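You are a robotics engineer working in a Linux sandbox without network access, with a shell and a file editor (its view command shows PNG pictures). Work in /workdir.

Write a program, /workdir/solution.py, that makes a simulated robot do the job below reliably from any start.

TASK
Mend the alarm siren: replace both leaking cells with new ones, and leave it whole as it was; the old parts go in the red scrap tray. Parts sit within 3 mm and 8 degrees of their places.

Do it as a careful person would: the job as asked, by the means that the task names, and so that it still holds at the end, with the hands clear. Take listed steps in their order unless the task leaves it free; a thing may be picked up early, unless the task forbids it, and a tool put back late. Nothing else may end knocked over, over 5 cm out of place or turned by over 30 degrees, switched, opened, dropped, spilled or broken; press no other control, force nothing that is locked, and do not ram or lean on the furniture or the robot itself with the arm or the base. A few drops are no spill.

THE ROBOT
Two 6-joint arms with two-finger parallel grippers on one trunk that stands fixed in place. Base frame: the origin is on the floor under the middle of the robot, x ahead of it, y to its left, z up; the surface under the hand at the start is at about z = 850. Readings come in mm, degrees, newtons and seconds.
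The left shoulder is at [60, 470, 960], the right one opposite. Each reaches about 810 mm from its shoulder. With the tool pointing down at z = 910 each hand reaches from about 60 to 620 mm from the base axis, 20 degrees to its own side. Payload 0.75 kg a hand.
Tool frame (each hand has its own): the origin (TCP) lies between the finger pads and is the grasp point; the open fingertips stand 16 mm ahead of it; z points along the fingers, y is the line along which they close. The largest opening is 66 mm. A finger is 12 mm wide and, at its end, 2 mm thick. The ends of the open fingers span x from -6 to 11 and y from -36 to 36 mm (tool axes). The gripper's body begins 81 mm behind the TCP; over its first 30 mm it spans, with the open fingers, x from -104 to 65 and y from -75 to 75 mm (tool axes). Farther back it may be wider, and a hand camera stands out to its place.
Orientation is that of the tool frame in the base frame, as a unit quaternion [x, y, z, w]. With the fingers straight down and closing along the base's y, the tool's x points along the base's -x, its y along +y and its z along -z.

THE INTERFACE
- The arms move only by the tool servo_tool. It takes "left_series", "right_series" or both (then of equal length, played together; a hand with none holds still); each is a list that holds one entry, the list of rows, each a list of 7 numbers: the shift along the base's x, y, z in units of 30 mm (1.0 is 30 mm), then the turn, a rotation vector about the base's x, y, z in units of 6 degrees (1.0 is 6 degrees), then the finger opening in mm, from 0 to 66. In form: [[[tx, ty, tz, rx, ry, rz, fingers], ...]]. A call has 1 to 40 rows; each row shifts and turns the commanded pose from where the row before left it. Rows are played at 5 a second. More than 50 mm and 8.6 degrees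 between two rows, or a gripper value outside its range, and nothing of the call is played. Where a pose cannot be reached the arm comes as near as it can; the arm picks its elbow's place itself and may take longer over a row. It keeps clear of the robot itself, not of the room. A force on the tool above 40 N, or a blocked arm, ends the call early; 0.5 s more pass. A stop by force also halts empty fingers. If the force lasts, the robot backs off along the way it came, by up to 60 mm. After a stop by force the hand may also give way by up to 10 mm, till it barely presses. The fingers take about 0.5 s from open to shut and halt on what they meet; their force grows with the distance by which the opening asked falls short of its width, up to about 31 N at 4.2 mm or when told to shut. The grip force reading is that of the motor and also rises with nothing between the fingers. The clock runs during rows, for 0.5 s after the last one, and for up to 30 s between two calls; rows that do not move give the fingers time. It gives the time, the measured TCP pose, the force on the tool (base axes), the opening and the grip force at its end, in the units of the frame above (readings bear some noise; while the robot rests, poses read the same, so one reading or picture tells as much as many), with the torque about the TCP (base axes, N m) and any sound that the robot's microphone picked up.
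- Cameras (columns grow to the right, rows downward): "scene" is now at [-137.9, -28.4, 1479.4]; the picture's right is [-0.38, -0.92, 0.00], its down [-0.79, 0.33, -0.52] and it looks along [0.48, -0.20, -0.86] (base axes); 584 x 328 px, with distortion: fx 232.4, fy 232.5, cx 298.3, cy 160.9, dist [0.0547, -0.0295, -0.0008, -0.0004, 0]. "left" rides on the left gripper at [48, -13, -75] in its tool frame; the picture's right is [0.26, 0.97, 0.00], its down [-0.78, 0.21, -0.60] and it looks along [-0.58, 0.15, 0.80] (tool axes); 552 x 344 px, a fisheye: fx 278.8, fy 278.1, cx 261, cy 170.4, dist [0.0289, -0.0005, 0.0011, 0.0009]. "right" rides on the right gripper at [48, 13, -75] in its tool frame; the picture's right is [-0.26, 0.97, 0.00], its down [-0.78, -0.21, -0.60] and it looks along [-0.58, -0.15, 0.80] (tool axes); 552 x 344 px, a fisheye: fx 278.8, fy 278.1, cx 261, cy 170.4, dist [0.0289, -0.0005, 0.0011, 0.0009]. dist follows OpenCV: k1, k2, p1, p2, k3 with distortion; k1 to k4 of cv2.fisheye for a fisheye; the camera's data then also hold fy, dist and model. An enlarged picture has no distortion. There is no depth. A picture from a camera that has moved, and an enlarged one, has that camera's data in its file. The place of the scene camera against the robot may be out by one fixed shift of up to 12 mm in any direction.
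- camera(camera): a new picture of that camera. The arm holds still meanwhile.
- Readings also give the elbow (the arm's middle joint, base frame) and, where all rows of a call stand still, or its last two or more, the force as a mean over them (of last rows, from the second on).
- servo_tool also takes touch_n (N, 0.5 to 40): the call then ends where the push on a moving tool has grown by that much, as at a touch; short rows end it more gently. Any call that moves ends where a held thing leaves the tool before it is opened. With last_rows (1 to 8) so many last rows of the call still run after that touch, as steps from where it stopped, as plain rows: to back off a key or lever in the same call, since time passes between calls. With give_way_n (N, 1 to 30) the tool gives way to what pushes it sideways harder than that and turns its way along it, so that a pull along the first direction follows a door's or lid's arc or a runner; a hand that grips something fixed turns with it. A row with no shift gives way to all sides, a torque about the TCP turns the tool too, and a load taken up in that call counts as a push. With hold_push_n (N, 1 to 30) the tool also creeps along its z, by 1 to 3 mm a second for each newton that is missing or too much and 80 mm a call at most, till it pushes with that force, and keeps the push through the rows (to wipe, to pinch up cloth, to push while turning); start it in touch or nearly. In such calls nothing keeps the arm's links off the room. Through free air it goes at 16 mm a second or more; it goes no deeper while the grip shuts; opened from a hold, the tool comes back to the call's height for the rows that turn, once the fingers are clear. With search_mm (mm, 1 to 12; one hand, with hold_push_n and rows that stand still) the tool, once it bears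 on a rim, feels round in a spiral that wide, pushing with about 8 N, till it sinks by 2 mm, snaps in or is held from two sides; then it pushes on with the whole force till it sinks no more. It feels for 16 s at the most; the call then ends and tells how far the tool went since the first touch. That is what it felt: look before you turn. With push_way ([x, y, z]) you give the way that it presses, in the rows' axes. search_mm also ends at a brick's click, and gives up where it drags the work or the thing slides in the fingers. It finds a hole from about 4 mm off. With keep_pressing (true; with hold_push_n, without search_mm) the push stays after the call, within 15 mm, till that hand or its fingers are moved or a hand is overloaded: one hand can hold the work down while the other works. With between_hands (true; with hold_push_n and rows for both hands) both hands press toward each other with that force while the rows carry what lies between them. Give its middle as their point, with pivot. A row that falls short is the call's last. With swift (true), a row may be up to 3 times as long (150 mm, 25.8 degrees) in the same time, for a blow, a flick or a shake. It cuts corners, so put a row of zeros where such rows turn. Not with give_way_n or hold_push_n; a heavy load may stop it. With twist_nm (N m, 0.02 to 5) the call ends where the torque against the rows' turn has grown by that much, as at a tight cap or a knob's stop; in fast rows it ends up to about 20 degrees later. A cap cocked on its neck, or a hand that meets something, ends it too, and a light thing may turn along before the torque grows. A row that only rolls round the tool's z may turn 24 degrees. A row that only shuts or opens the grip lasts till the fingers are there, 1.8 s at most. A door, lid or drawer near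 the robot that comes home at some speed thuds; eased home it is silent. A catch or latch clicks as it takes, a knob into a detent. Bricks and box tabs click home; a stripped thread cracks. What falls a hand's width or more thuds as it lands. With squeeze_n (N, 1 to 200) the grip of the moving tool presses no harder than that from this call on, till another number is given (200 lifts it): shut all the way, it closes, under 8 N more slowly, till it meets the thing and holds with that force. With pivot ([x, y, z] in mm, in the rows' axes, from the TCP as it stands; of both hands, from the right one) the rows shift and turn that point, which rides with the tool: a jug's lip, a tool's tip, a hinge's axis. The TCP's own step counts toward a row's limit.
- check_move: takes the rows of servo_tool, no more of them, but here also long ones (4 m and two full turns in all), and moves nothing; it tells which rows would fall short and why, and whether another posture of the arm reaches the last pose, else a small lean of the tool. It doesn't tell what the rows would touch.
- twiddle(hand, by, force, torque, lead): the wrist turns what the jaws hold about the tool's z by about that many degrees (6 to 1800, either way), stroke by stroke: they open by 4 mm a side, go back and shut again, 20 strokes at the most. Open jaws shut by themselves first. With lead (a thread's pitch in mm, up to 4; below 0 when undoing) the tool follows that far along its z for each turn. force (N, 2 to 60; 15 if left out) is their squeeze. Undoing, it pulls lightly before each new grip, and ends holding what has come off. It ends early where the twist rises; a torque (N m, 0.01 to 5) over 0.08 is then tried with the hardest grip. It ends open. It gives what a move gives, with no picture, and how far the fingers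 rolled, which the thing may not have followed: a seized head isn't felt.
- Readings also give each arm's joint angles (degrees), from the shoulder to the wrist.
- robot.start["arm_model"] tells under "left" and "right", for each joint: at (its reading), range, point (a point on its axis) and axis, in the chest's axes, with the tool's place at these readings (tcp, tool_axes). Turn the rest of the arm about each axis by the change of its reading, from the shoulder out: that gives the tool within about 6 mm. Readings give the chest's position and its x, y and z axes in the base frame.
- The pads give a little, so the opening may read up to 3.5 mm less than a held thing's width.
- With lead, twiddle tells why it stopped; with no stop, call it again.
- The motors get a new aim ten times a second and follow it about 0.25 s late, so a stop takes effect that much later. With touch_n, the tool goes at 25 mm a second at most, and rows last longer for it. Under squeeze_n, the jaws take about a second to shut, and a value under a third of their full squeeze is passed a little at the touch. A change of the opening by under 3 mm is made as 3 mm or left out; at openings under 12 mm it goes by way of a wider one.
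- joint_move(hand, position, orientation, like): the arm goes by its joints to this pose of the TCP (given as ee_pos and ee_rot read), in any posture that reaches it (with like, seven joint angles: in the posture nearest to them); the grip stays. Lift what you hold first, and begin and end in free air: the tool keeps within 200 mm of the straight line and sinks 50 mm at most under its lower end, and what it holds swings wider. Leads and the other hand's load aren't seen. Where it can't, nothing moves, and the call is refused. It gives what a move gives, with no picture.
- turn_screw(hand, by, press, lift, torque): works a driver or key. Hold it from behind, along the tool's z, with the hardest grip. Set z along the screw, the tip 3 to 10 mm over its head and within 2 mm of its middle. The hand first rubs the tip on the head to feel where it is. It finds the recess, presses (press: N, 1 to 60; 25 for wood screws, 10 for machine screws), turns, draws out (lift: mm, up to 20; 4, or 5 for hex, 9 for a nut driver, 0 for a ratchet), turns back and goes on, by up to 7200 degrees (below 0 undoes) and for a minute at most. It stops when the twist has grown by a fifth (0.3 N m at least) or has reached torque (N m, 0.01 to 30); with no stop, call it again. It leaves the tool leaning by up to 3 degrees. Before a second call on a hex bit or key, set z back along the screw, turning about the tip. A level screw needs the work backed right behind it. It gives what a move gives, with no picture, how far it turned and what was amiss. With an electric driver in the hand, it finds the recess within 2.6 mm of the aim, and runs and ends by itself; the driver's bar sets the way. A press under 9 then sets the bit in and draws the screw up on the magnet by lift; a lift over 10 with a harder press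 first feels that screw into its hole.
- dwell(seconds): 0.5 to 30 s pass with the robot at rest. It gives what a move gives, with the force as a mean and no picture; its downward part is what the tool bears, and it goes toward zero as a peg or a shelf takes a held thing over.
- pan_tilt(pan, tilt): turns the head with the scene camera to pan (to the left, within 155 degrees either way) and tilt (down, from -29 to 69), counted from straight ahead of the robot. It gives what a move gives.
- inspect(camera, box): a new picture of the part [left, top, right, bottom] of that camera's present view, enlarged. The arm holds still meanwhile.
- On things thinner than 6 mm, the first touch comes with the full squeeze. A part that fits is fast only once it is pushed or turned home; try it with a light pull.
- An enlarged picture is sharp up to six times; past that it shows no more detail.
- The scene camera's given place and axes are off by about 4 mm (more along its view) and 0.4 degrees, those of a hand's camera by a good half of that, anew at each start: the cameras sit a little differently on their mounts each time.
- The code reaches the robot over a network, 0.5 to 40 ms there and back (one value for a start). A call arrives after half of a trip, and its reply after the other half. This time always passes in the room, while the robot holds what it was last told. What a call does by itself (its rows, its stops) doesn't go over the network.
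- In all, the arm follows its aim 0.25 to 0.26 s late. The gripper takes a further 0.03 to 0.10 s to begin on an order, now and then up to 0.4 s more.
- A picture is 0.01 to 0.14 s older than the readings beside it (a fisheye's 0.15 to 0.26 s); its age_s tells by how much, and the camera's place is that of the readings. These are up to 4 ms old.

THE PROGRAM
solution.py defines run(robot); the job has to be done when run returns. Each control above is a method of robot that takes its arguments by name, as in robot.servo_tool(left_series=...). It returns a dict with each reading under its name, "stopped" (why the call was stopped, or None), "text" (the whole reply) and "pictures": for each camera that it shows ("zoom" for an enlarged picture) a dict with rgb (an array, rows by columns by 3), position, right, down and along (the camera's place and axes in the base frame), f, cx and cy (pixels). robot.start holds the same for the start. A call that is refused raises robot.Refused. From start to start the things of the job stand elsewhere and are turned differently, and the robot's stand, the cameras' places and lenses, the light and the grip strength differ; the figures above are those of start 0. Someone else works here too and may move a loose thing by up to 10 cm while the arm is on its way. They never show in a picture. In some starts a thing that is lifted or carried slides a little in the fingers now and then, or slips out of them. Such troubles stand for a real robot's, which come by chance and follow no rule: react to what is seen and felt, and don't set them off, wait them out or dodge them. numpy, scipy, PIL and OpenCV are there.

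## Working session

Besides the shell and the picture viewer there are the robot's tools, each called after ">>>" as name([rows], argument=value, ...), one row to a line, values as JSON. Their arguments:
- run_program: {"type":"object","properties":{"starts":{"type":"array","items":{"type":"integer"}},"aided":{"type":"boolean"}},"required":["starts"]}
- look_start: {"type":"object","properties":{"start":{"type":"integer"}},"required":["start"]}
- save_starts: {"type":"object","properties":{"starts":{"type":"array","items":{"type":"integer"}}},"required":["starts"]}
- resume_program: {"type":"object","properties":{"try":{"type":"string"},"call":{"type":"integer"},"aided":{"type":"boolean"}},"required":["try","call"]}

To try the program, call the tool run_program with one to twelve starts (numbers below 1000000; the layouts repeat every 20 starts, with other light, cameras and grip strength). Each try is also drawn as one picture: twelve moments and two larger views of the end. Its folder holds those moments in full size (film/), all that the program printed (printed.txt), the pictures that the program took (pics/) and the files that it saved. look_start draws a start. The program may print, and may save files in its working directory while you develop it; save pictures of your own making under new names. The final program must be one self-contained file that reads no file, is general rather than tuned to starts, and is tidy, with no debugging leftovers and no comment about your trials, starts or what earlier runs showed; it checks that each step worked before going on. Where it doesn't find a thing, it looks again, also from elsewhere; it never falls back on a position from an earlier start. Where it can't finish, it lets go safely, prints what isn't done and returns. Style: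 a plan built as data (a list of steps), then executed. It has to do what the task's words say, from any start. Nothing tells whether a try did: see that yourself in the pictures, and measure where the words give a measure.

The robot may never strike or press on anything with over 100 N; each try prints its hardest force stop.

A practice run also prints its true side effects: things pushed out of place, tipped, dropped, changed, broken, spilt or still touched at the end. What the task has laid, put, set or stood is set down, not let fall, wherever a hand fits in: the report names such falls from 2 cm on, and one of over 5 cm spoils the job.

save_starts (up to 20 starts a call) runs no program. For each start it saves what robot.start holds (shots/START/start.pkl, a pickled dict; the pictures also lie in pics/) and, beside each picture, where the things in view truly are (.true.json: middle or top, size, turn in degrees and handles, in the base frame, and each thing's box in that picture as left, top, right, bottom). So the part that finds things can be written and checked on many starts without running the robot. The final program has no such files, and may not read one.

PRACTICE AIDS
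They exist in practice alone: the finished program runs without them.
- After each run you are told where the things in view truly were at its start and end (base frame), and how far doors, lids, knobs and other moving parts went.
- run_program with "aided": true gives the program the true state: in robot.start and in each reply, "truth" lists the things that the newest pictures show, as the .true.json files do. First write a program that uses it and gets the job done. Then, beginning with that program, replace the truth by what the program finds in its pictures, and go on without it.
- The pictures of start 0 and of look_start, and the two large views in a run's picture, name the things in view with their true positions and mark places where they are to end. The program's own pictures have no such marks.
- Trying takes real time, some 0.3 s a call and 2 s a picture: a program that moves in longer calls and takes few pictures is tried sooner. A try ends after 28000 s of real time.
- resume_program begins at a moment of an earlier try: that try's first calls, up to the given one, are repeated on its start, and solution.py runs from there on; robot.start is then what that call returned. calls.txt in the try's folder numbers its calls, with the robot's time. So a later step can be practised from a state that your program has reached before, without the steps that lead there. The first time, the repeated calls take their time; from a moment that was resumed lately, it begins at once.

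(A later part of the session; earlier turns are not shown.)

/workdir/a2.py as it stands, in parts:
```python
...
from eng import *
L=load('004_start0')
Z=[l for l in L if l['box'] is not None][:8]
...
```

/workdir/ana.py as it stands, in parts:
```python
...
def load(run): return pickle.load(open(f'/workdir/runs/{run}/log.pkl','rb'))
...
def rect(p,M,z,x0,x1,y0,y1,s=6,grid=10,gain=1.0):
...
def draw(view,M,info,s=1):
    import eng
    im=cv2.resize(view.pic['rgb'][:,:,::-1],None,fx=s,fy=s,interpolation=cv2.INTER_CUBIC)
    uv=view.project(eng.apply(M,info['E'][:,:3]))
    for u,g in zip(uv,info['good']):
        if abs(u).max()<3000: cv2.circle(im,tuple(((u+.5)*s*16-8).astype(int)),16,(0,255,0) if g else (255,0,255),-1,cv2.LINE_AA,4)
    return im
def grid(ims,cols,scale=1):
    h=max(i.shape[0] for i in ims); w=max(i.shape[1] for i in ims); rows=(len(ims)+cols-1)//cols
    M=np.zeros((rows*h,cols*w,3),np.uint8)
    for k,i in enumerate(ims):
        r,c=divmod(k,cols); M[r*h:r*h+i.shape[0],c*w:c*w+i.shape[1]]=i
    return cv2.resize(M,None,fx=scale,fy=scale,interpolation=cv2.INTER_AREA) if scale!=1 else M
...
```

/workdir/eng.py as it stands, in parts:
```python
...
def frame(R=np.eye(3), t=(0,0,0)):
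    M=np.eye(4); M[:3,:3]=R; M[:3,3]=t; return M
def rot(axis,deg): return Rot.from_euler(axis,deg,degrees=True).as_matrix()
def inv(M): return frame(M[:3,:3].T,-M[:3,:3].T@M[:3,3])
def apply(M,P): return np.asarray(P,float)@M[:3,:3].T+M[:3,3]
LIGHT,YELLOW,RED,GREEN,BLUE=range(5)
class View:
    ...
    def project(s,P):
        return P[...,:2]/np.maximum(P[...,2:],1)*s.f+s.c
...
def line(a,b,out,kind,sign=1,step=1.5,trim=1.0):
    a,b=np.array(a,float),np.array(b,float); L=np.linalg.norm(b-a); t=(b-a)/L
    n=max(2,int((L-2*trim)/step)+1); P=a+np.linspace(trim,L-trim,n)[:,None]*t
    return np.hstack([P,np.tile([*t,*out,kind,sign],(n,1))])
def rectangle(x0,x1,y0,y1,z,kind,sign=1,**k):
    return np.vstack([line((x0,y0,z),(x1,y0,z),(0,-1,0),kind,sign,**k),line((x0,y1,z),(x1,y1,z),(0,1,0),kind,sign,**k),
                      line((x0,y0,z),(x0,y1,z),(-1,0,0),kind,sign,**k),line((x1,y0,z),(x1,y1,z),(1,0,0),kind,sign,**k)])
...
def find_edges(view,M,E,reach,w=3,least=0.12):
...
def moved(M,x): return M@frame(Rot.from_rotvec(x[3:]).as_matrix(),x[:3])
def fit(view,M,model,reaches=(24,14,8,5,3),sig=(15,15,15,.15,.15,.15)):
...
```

View /tmp/m.png

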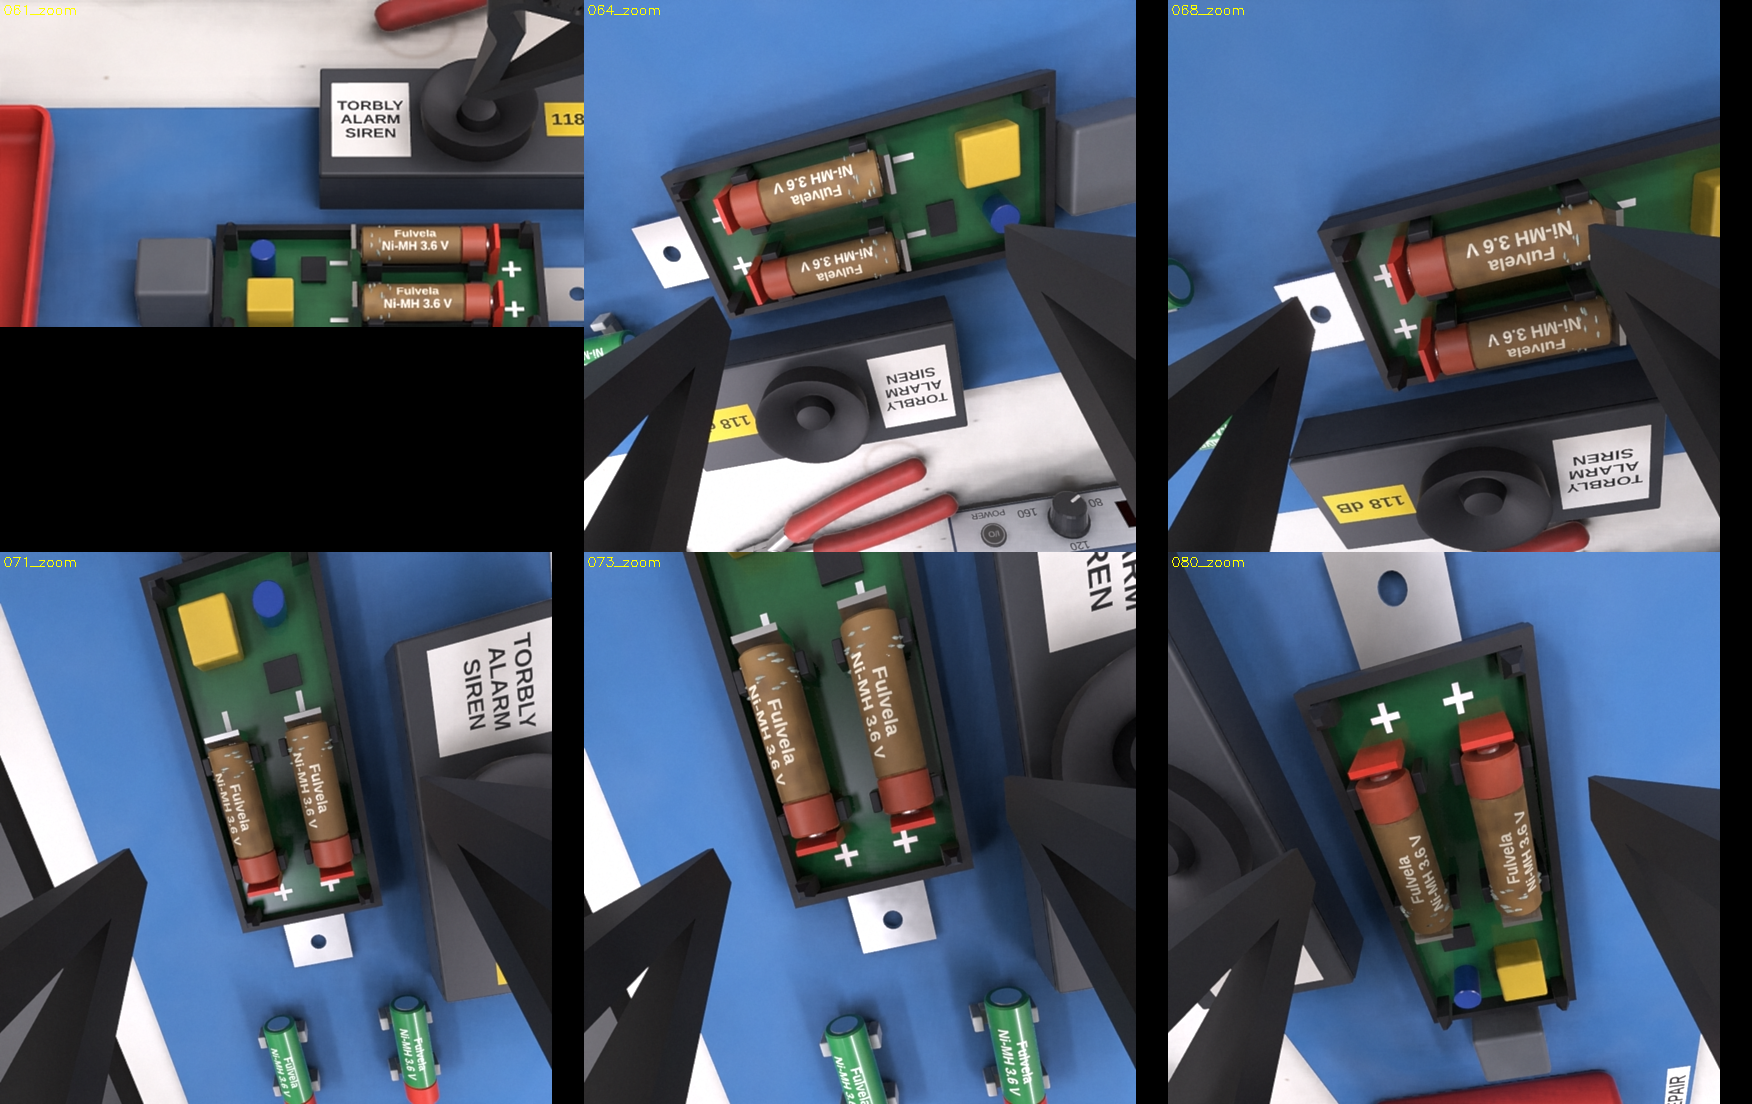

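```bash
cd /workdir; cat >> eng.py <<'E'
def box(x0,x1,y0,y1,z0,z1,kind,sign=1,step=1.5,trim=0.8):
    """edges with the normals of the two faces that meet there"""
    lo,hi=np.array([x0,y0,z0],float),np.array([x1,y1,z1],float); out=[]; I=np.eye(3)
    for k in range(3):
        i,j=(k+1)%3,(k+2)%3
        if hi[k]-lo[k]<2*trim+0.5: continue
        for si in(-1,1):
            for sj in(-1,1):
                a=np.where(si*I[i]+sj*I[j]>0,hi,lo); b=np.where(I[k]>0,hi,a)
                E=line(a,b,si*I[i]+sj*I[j],kind,sign,step,trim)
                out.append(np.hstack([E,np.tile([*(si*I[i]),*(sj*I[j])],(len(E),1))]))
    return np.vstack(out)
def flat(E): return np.hstack([E,np.tile([0,0,1,0,0,-1],(len(E),1))])
def circle(x,y,z,r,kind,sign=1,n=16):
    a=np.linspace(0,2*np.pi,n,endpoint=False); c,s=np.cos(a),np.sin(a); o=0*a
    return flat(np.stack([x+r*c,y+r*s,z+o,-s,c,o,c,s,o,kind+o,sign+o],1))
def outline(E,eye):
    d=eye-E[:,:3]
    return (d*E[:,11:14]).sum(1)*(d*E[:,14:17]).sum(1)<0
def hidden(P,eye,solids):
    d=eye-P; d=np.where(abs(d)<1e-6,1e-6,d); h=np.zeros(len(P),bool)
    for b in solids:
        b=np.reshape(b,(3,2)); t0,t1=(b[:,0]+.3-P)/d,(b[:,1]-.3-P)/d
        near,far=np.minimum(t0,t1).max(1),np.maximum(t0,t1).min(1)
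        h|=(near<far)&(far>0)
    return h
E
cat > a5.py <<'E'
from ana import *
from eng import *
S,LL,RL=load('011_start0')
W=frame(rot('z',-90),[317,-30,858])
ims=[]
for k in (6,12):
    l=S[k]; v=View(l['pic']); M=inv(l['pose']@inv(l['read'])@v.pose)@W
    E=box(-65,65,-29,29,0,12,BLUE,-1)
    M,I=fit(v,M,lambda e:E[outline(E,e)],reaches=(24,14,8,5,3),sig=(5,5,3,.01,.01,.03)); print(I['score'],inv(M)[:3,3])
    ims.append(rect(l['pic'],M,6,-100,100,-36,36,s=8,gain=1.5))
cv2.imwrite('/tmp/m.png',np.vstack(ims))
E
python3 a5.py
```

```text
0.7290076335877863 [ -7.69 -53.2  167.25]
0.8578947368421053 [ 46.72 -12.79 139.26]
```

View /tmp/m.png

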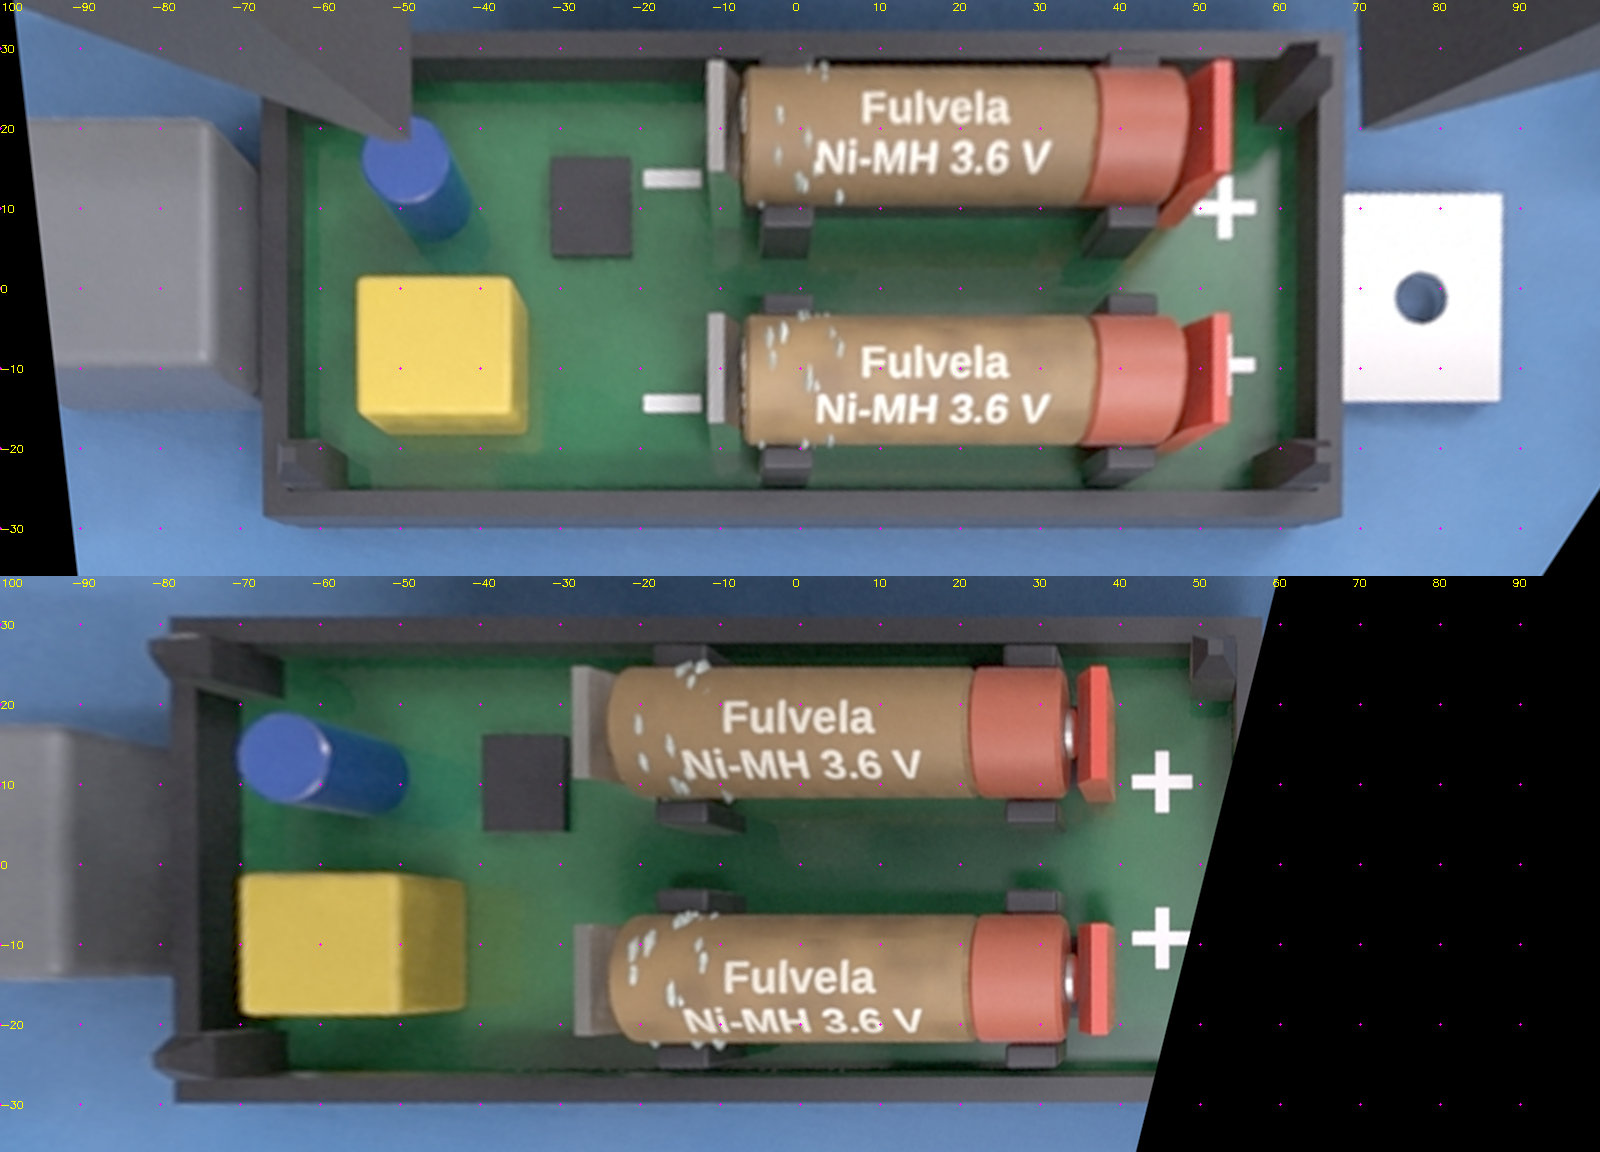

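```bash
cd /workdir; cat >> ana.py <<'E'
def bundle(views,Ms,model,p,fixed=(),rounds=4,first=(14,8,5,3),sig=(8,8,4,.02,.02,.04),vis=None):
    """model(p, eye) -> all edges (fixed count), vis(E, eye, p) -> mask"""
    import eng
    names=list(p); 
    for rnd in range(rounds):
        infos=[];Es=[]
        for i,v in enumerate(views):
            def mod(e):
                E=model(p,e); mod.m=vis(E,e,p); mod.e=e; return E[mod.m]
            Ms[i],I=eng.fit(v,Ms[i],mod,reaches=first if rnd==0 else (5,3),sig=sig)
            if rnd<2:
                I['q'],I['n'],I['ok'],_=eng.find_edges(v,Ms[i],I['E'],6)
            infos.append(I)
            dE=[]
            for k in names:
                q=dict(p); q[k]+=1e-6; dE.append((model(q,mod.e)[mod.m,:3]-I['E'][:,:3])/1e-6)
            Es.append(np.array(dE))
        n=len(names); pw=np.array([100 if k in fixed else 0.05 for k in names])
        def f(x):
            out=[x[:n]*pw]
            for i,v in enumerate(views):
                I=infos[i]; P=I['E'][:,:3]+np.tensordot(x[:n],Es[i],1)
                out.append(((v.project(eng.apply(eng.moved(Ms[i],x[n+6*i:][:6]),P))-I['q'])*I['n']).sum(1)[I['ok']])
            return np.concatenate(out)
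        s=least_squares(f,np.zeros(n+6*len(views)),loss='cauchy',f_scale=1.5 if rnd<2 else 0.4,max_nfev=25,x_scale='jac')
        for k,d in zip(names,s.x): p[k]+=d
        Ms[:]=[eng.moved(M,s.x[n+6*i:][:6]) for i,M in enumerate(Ms)]
        print('med',np.median(abs(s.fun)).round(3),[round(I['score'],2) for I in infos])
    print({k:round(float(v),2) for k,v in p.items()})
    return infos
E
cat > a6.py <<'E'
from ana import *
from eng import *
S,LL,RL=load('011_start0')
W=frame(rot('z',-90),[317,-30,858])
p=dict(cx=65,cy=29,cz=12,c0=0,pz=6,px=53,py=10,pa=3.7,pw=.95,m0=-19,m1=-12,my=14,mw=1,r0=-50,r1=-34,ry0=-18,ry1=-4,rz=21,kx=-45,ky=11,kz=21,kr=5,
 a0=44,a1=46,ay=14,aw=6,az=26,s0=-10,s1=-8,sz=26,t1=89,ty=13,tz=3,hx=79,hr=3.2,b0=-95,by=14,bz=24)
def model(p,e):
    g=type('o',(),p); E=[box(-g.cx,g.cx,-g.cy,g.cy,g.c0,g.cz,BLUE,-1,step=2.7)]
    for s in(-1,1):
        y=s*g.py
        for d in(-1,1):
            for e in (-1,1):
                E+=[flat(line((g.px+d*g.pw,y+e*g.pw,g.pz),(g.px+d*g.pa,y+e*g.pw,g.pz),(0,e,0),LIGHT,trim=.7)),flat(line((g.px+e*g.pw,y+d*g.pw,g.pz),(g.px+e*g.pw,y+d*g.pa,g.pz),(e,0,0),LIGHT,trim=.7))]
        E+=[flat(rectangle(g.m0,g.m1,s*g.my-g.mw,s*g.my+g.mw,g.pz,LIGHT,trim=.7))]
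        E+=[box(g.a0,g.a1,s*g.ay-g.aw,s*g.ay+g.aw,19,g.az,RED,trim=.6),box(g.s0,g.s1,s*g.ay-g.aw,s*g.ay+g.aw,19,g.sz,GREEN,-1,trim=.6)]
    E+=[box(g.r0,g.r1,g.ry0,g.ry1,g.pz,g.rz,YELLOW),circle(g.kx,g.ky,g.kz,g.kr,BLUE),box(65,g.t1,-g.ty,g.ty,0,g.tz,BLUE,-1),circle(g.hx,0,g.tz,g.hr,BLUE),box(g.b0,-65,-g.by,g.by,0,g.bz,BLUE,-1)]
    return np.vstack(E)
def vis(E,e,p):
    sol=[(-7,43,7,21,10,24),(-7,43,-21,-7,10,24),(-65,65,-29,-26,0,12),(-65,65,26,29,0,12),(-65,-62,-29,29,0,12),(62,65,-29,29,0,12),(-65,65,-29,29,0,5),(-95,-65,-14,14,0,24),(44,46,8,20,6,25),(44,46,-20,-8,6,25),(-10,-8,8,20,6,25),(-10,-8,-20,-8,6,25),(-10,-8,8,20,6,25)]
    return outline(E,e)&~hidden(E[:,:3],e,sol)
ks=[4,6,7,8,9,10,11,12,13,14]
views=[View(S[k]['pic']) for k in ks]; Ms=[]
for k,v in zip(ks,views):
    l=S[k]; M=inv(l['pose']@inv(l['read'])@v.pose)@W
    E=model(p,0)
    best=max((fit(v,M@frame(t=(dx,dy,0)),lambda e:E[vis(E,e,p)],reaches=(24,14,8,5,3),sig=(5,5,3,.01,.01,.03)) for dx in(-6,0,6) for dy in (0,)),key=lambda r:r[1]['score'])
    Ms.append(best[0])
I=bundle(views,Ms,model,p,fixed=('cx','cy','c0'),vis=vis,rounds=5,first=(5,3))
pickle.dump(Ms,open('/tmp/Ms.pkl','wb'))
cv2.imwrite('/tmp/m.png',grid([draw(v,M,i) for v,M,i in list(zip(views,Ms,I))[:9:1] if True][:9:2]+[draw(views[5],Ms[5],I[5])],3,.9))
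E
python3 a6.py
```

```text
med 0.295 [np.float64(0.48), np.float64(0.58), np.float64(0.52), np.float64(0.46), np.float64(0.66), np.float64(0.76), np.float64(0.68), np.float64(0.68), np.float64(0.63), np.float64(0.48)]
med 0.278 [np.float64(0.61), np.float64(0.8), np.float64(0.71), np.float64(0.57), np.float64(0.8), np.float64(0.82), np.float64(0.74), np.float64(0.79), np.float64(0.69), np.float64(0.55)]
med 0.16 [np.float64(0.65), np.float64(0.79), np.float64(0.78), np.float64(0.65), np.float64(0.81), np.float64(0.89), np.float64(0.82), np.float64(0.93), np.float64(0.78), np.float64(0.54)]
med 0.162 [np.float64(0.62), np.float64(0.31), np.float64(0.23), np.float64(0.16), np.float64(0.83), np.float64(0.9), np.float64(0.91), np.float64(0.71), np.float64(0.43), np.float64(0.22)]
med 0.163 [np.float64(0.61), np.float64(0.33), np.float64(0.22), np.float64(0.15), np.float64(0.84), np.float64(0.92), np.float64(0.91), np.float64(0.74), np.float64(0.46), np.float64(0.24)]
{'cx': 65.0, 'cy': 29.01, 'cz': 10.44, 'c0': -0.0, 'pz': -353.44, 'px': 50.67, 'py': 10.27, 'pa': -9.93, 'pw': 3.88, 'm0': -19.15, 'm1': -9.13, 'my': 13.84, 'mw': 0.9, 'r0': -51.25, 'r1': -33.95, 'ry0': -18.0, 'ry1': -1.99, 'rz': 16.73, 'kx': -45.37, 'ky': 10.97, 'kz': 17.68, 'kr': 5.03, 'a0': 43.91, 'a1': 47.57, 'ay': 13.94, 'aw': 6.0, 'az': 21.4, 's0': -10.23, 's1': -8.13, 'sz': 22.38, 't1': 88.99, 'ty': 13.01, 'tz': 0.23, 'hx': 78.97, 'hr': 3.27, 'b0': -96.69, 'by': 13.72, 'bz': 26.01}
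```

View /tmp/m.png

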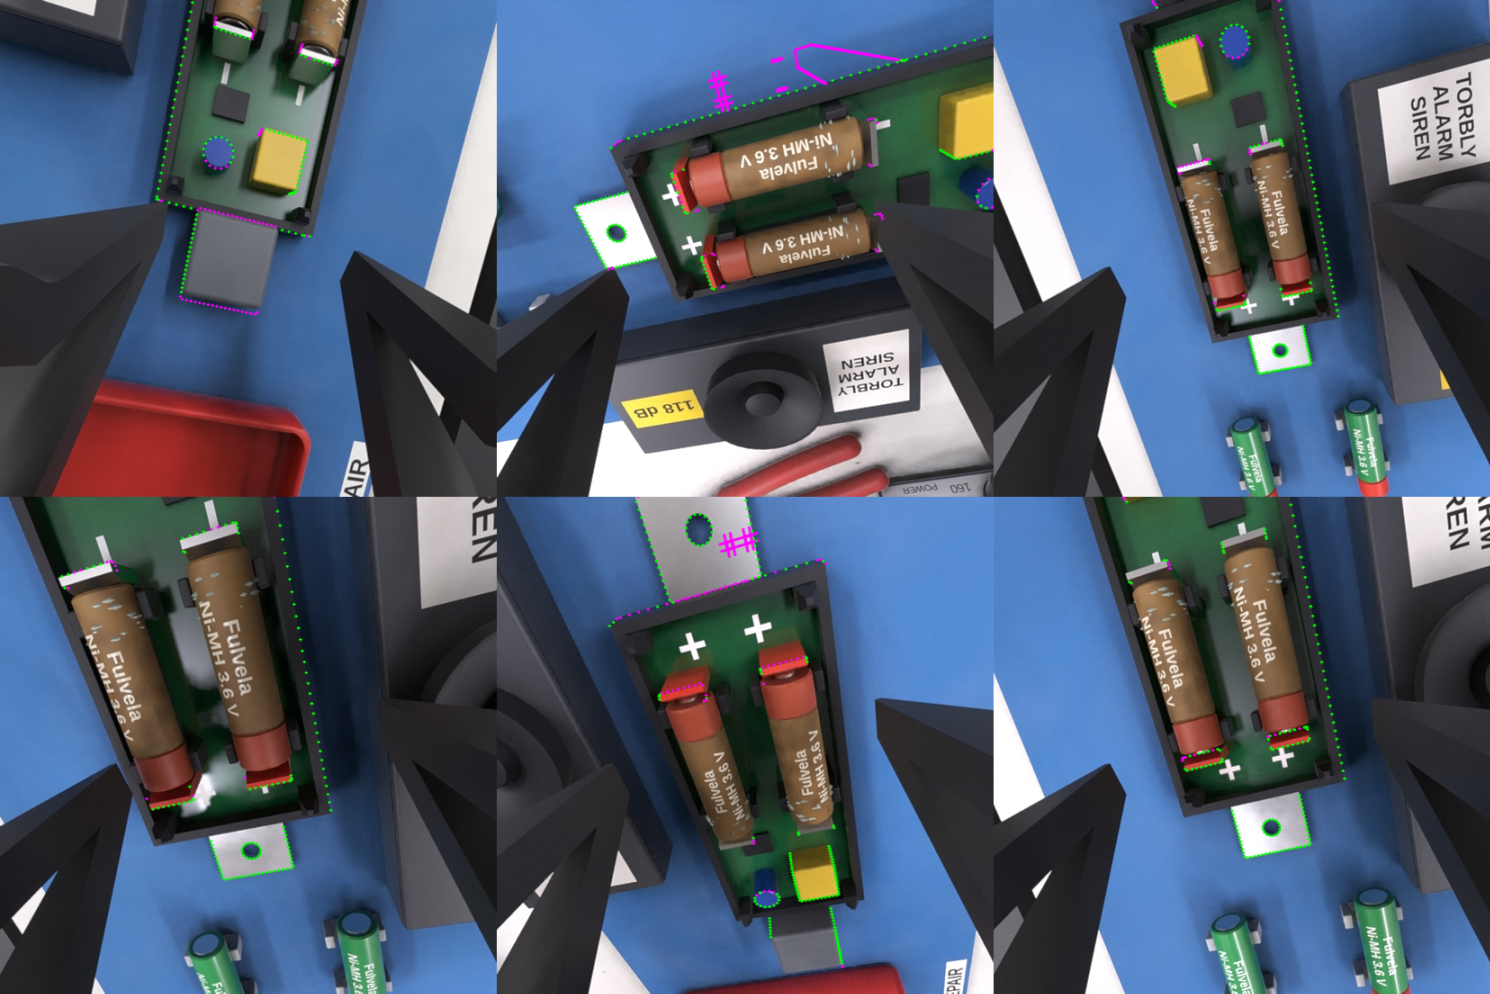

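```bash
cd /workdir; sed -i 's/(-65,65,-29,29,0,5),/(-65,65,-29,29,0,2),/; s/fixed=(.cx.,.cy.,.c0.)/fixed=("cx","cy","cz")/; s/rz=21/rz=18/; s/kz=21/kz=19/; s/az=26/az=23.6/; s/sz=26/sz=23.6/; s/tz=3/tz=1.8/; s/pz=6/pz=5.5/; s/(44,46,8,20,6,25),(44,46,-20,-8,6,25),(-10,-8,8,20,6,25),(-10,-8,-20,-8,6,25),(-10,-8,8,20,6,25)/(44.3,45.7,8,20,6,23),(44.3,45.7,-20,-8,6,23),(-9.7,-8.3,8,20,6,23),(-9.7,-8.3,-20,-8,6,23),(-50,-34,-17.5,-2.5,7,17)/; s/ry1=-4/ry1=-2/; s/rounds=5/rounds=6/' a6.py; sed -i 's/else 0.05 for/else 1.0 for/' ana.py; python3 a6.py | sed 's/np.float64//g'
```

```text
med 0.335 [(0.57), (0.69), (0.65), (0.53), (0.7), (0.8), (0.62), (0.7), (0.7), (0.49)]
med 0.299 [(0.62), (0.74), (0.6), (0.5), (0.76), (0.75), (0.65), (0.81), (0.76), (0.59)]
med 0.16 [(0.62), (0.77), (0.66), (0.55), (0.78), (0.81), (0.7), (0.79), (0.76), (0.55)]
med 0.145 [(0.63), (0.74), (0.64), (0.55), (0.79), (0.82), (0.73), (0.82), (0.76), (0.55)]
med 0.144 [(0.63), (0.74), (0.66), (0.55), (0.8), (0.82), (0.73), (0.81), (0.77), (0.55)]
med 0.147 [(0.61), (0.74), (0.62), (0.53), (0.8), (0.82), (0.74), (0.82), (0.76), (0.55)]
{'cx': 65.0, 'cy': 29.0, 'cz': 11.99, 'c0': 0.93, 'pz': 5.74, 'px': 53.01, 'py': 10.34, 'pa': 3.7, 'pw': 0.89, 'm0': -19.56, 'm1': -12.66, 'my': 13.99, 'mw': 1.06, 'r0': -51.68, 'r1': -34.3, 'ry0': -17.94, 'ry1': -2.2, 'rz': 18.17, 'kx': -45.96, 'ky': 10.93, 'kz': 19.02, 'kr': 5.03, 'a0': 43.91, 'a1': 47.16, 'ay': 14.02, 'aw': 5.95, 'az': 23.25, 's0': -11.0, 's1': -8.09, 'sz': 23.21, 't1': 89.09, 'ty': 13.03, 'tz': 2.99, 'hx': 78.97, 'hr': 3.29, 'b0': -94.74, 'by': 13.84, 'bz': 23.27}
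```

View /tmp/m.png

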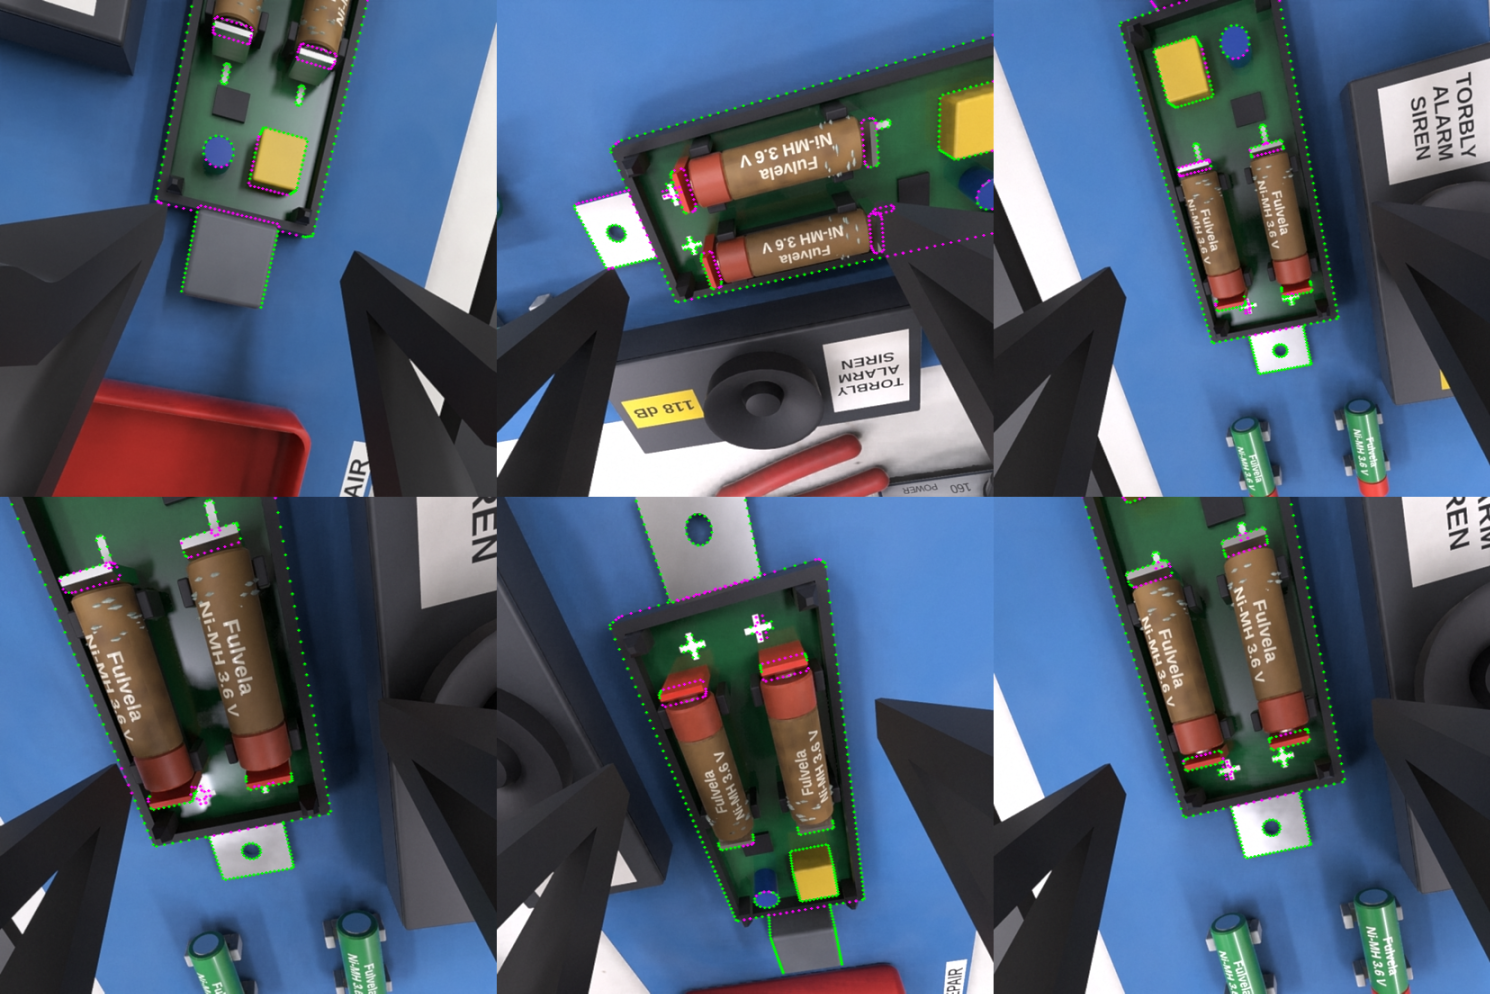

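```bash
cd /workdir; cat > a7.py <<'E'
from ana import *
from eng import *
L=load('004_start0')
Z=[l for l in L if l['box']==[160,60,360,260]]
ims=[]
for l in Z:
    v=View(l['pic']); r=l['read']; Rd=frame(Rot.from_quat(r['right_ee_rot']).as_matrix(),r['right_ee_pos']); M=inv(v.pose)@Rd
    g=r['right_finger_gap']; print(g,inv(M)[:3,3])
    for s in(-1,1):
        P=np.array([[0,s*g/2,16],[5,s*g/2,16],[-5,s*g/2,16],[0,s*g/2,0]]); uv=v.project(apply(M,P))
        im=(255*(l['pic']['rgb'][:,:,::-1]/255.)**.6).astype(np.uint8)
        c=np.round(uv[0]).astype(int); k=3
        A=np.array([[k,0,-k*c[0]+150],[0,k,-k*c[1]+130]],float); im=cv2.warpAffine(im,A,(300,360),flags=cv2.INTER_CUBIC)
        for u in uv: cv2.circle(im,tuple((A@[*u,1]).astype(int)),2,(0,0,255),-1)
        cv2.putText(im,str(c),(0,12),0,.4,(0,255,255))
        ims.append(im)
cv2.imwrite('/tmp/m.png',grid(ims[0::2]+ims[1::2],5))
E
python3 a7.py
```

```text
66.0 [ 48.72  10.98 -76.36]
50.0 [ 48.62  10.98 -76.26]
29.9 [ 48.49  11.31 -76.15]
13.9 [ 48.59  11.41 -76.05]
0.0 [ 48.69  11.31 -76.15]
```

View /tmp/m.png

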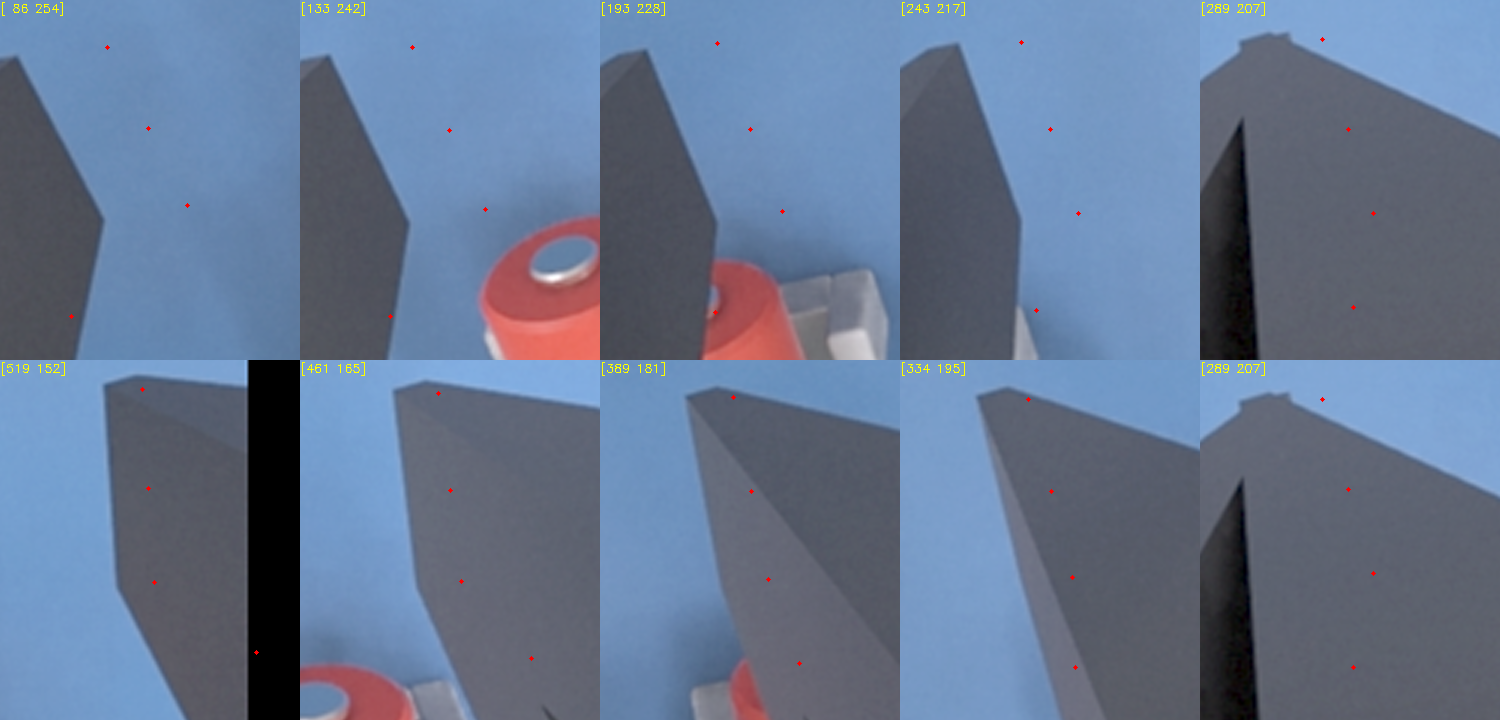

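```bash
cd /workdir; cat > a8.py <<'E'
from ana import *
from eng import *
L=load('004_start0')
Z=[l for l in L if l['box']==[160,60,360,260]][:4]
def model(p,g):
    w,t,ka,kb,m=p[:5]; E=[]
    for s in(-1,1):
        y=s*g/2; Ln=14
        E+=[line((-w,y,16),(w,y,16),(0,-s,1),BLUE,-1,step=.6,trim=.6),line((-w,y,16),(-w-ka*Ln,y,16-Ln),(-1,-s,0),BLUE,-1,step=.6,trim=.6),
            line((w,y+s*t,16),(w+kb*Ln,y+s*(t+m*Ln),16-Ln),(1,s,0),BLUE,-1,step=10,trim=.6) if 0 else
            np.vstack([line((w+kb*a,y+s*(t+m*a),16-a),(w+kb*(a+1),y+s*(t+m*(a+1)),15-a),(1,s,1),BLUE,-1,step=5,trim=.25) for a in range(1,Ln)]),
            line((w,y,16),(w,y+s*t,16),(1,0,1),BLUE,-1,step=5,trim=.5)]
    return E
def E_(p,g):
    out=[]
    for e,n in zip(model(p,g),[14,20,26,2]*2):
        a,b=e[0],e[-1]; out.append(a+np.linspace(0,1,n)[:,None]*(b-a))
    return np.vstack(out)
p=np.array([5.3,1.6,.3,.3,.35,-.6,1.8,1.2])
V=[View(l['pic']) for l in Z]; G=[l['read']['right_finger_gap'] for l in Z]
mounts=[inv(frame(Rot.from_quat(l['read']['right_ee_rot']).as_matrix(),l['read']['right_ee_pos']))@v.pose for l,v in zip(Z,V)]
mount=frame(Rot.from_matrix([m[:3,:3] for m in mounts]).mean().as_matrix(),np.mean([m[:3,3] for m in mounts],0)); print(mount)
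for reach in(16,8,5,3):
    M=inv(frame(t=p[5:8])@mount); Q=[find_edges(v,M,E_(p,g),reach) for v,g in zip(V,G)]
    def f(p):
        M=inv(frame(t=p[5:8])@mount)
        return np.concatenate([((v.project(apply(M,E_(p,g)[:,:3]))-q[0])*q[1]).sum(1)[q[2]] for v,g,q in zip(V,G,Q)]+[[(p[2]-p[3])*20]])
    s=least_squares(f,p,loss='cauchy',f_scale=reach/6); p=s.x; print(p.round(3).tolist(),np.median(abs(s.fun)))
print((frame(t=p[5:8])@mount)[:3,3])
ims=[]
for v,g,q in zip(V,G,Q):
    E=E_(p,g); r=((v.project(apply(M,E[:,:3]))-q[0])*q[1]).sum(1); ims.append(draw(v,M,dict(E=E,good=q[2]&(abs(r)<.7)))[80:400])
cv2.imwrite('/tmp/m.png',grid(ims,2))
for i in range(0,20,2):
    s=pickle.load(open(f'shots/{i}/start.pkl','rb')); o=[]
    for h in('left','right'):
        v=View(s['pictures'][h]); m=inv(frame(Rot.from_quat(s[h+'_ee_rot']).as_matrix(),s[h+'_ee_pos']))@v.pose
        o+=[m[:3,3].round(1),m[:3,2].round(3).tolist(),s['pictures'][h]['f'],s['pictures'][h]['cx'],s['pictures'][h]['cy']]
    print(i,*o)
E
python3 a8.py
```

```text
[[ -0.26  -0.78  -0.58  48.6 ]
 [  0.97  -0.21  -0.15  11.17]
 [ -0.    -0.6    0.8  -76.2 ]
 [  0.     0.     0.     1.  ]]
[5.094, 1.371, 0.084, 0.234, 0.4, -2.491, 2.35, 3.848] 0.4396183440525783
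[4.962, 1.593, 0.18, 0.208, 0.436, -2.53, 2.376, 3.776] 0.22484369150504013
[4.954, 1.576, 0.19, 0.205, 0.441, -2.532, 2.391, 3.749] 0.19458453982298585
[4.952, 1.596, 0.194, 0.206, 0.44, -2.518, 2.404, 3.727] 0.17458595719427225
[ 46.08  13.58 -72.48]
0 [ 47.5 -12.7 -74.9] [-0.577, 0.151, 0.803] 278.8 261.0 170.4 [ 46.3  11.5 -75.9] [-0.577, -0.153, 0.803] 278.8 261.0 170.4
2 [ 47.8 -12.5 -74.8] [-0.576, 0.154, 0.803] 278.8 261.0 170.4 [ 49.   14.1 -76.2] [-0.575, -0.153, 0.803] 278.8 261.0 170.4
4 [ 47.6 -12.4 -74.6] [-0.576, 0.152, 0.803] 278.8 261.0 170.4 [ 46.3  12.3 -75.5] [-0.576, -0.153, 0.803] 278.8 261.0 170.4
6 [ 47.3 -12.7 -74.8] [-0.576, 0.152, 0.803] 278.8 261.0 170.4 [ 47.4  10.8 -76. ] [-0.576, -0.154, 0.803] 278.8 261.0 170.4
8 [ 47.7 -13.  -74.7] [-0.575, 0.153, 0.804] 278.8 261.0 170.4 [ 49.   12.  -75.9] [-0.575, -0.152, 0.804] 278.8 261.0 170.4
10 [ 47.6 -12.5 -74.9] [-0.576, 0.154, 0.803] 278.8 261.0 170.4 [ 46.7  14.4 -76. ] [-0.577, -0.152, 0.803] 278.8 261.0 170.4
12 [ 47.7 -12.9 -75. ] [-0.577, 0.151, 0.802] 278.8 261.0 170.4 [ 49.5  12.2 -76. ] [-0.579, -0.154, 0.801] 278.8 261.0 170.4
14 [ 47.6 -12.8 -74.8] [-0.576, 0.153, 0.803] 278.8 261.0 170.4 [ 47.7  10.9 -76.1] [-0.577, -0.151, 0.803] 278.8 261.0 170.4
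16 [ 47.5 -12.3 -74.9] [-0.575, 0.151, 0.804] 278.8 261.0 170.4 [ 45.8  11.5 -76.2] [-0.576, -0.152, 0.803] 278.8 261.0 170.4
18 [ 47.7 -12.5 -74.4] [-0.577, 0.154, 0.802] 278.8 261.0 170.4 [ 46.5  13.7 -75.6] [-0.578, -0.153, 0.802] 278.8 261.0 170.4
```

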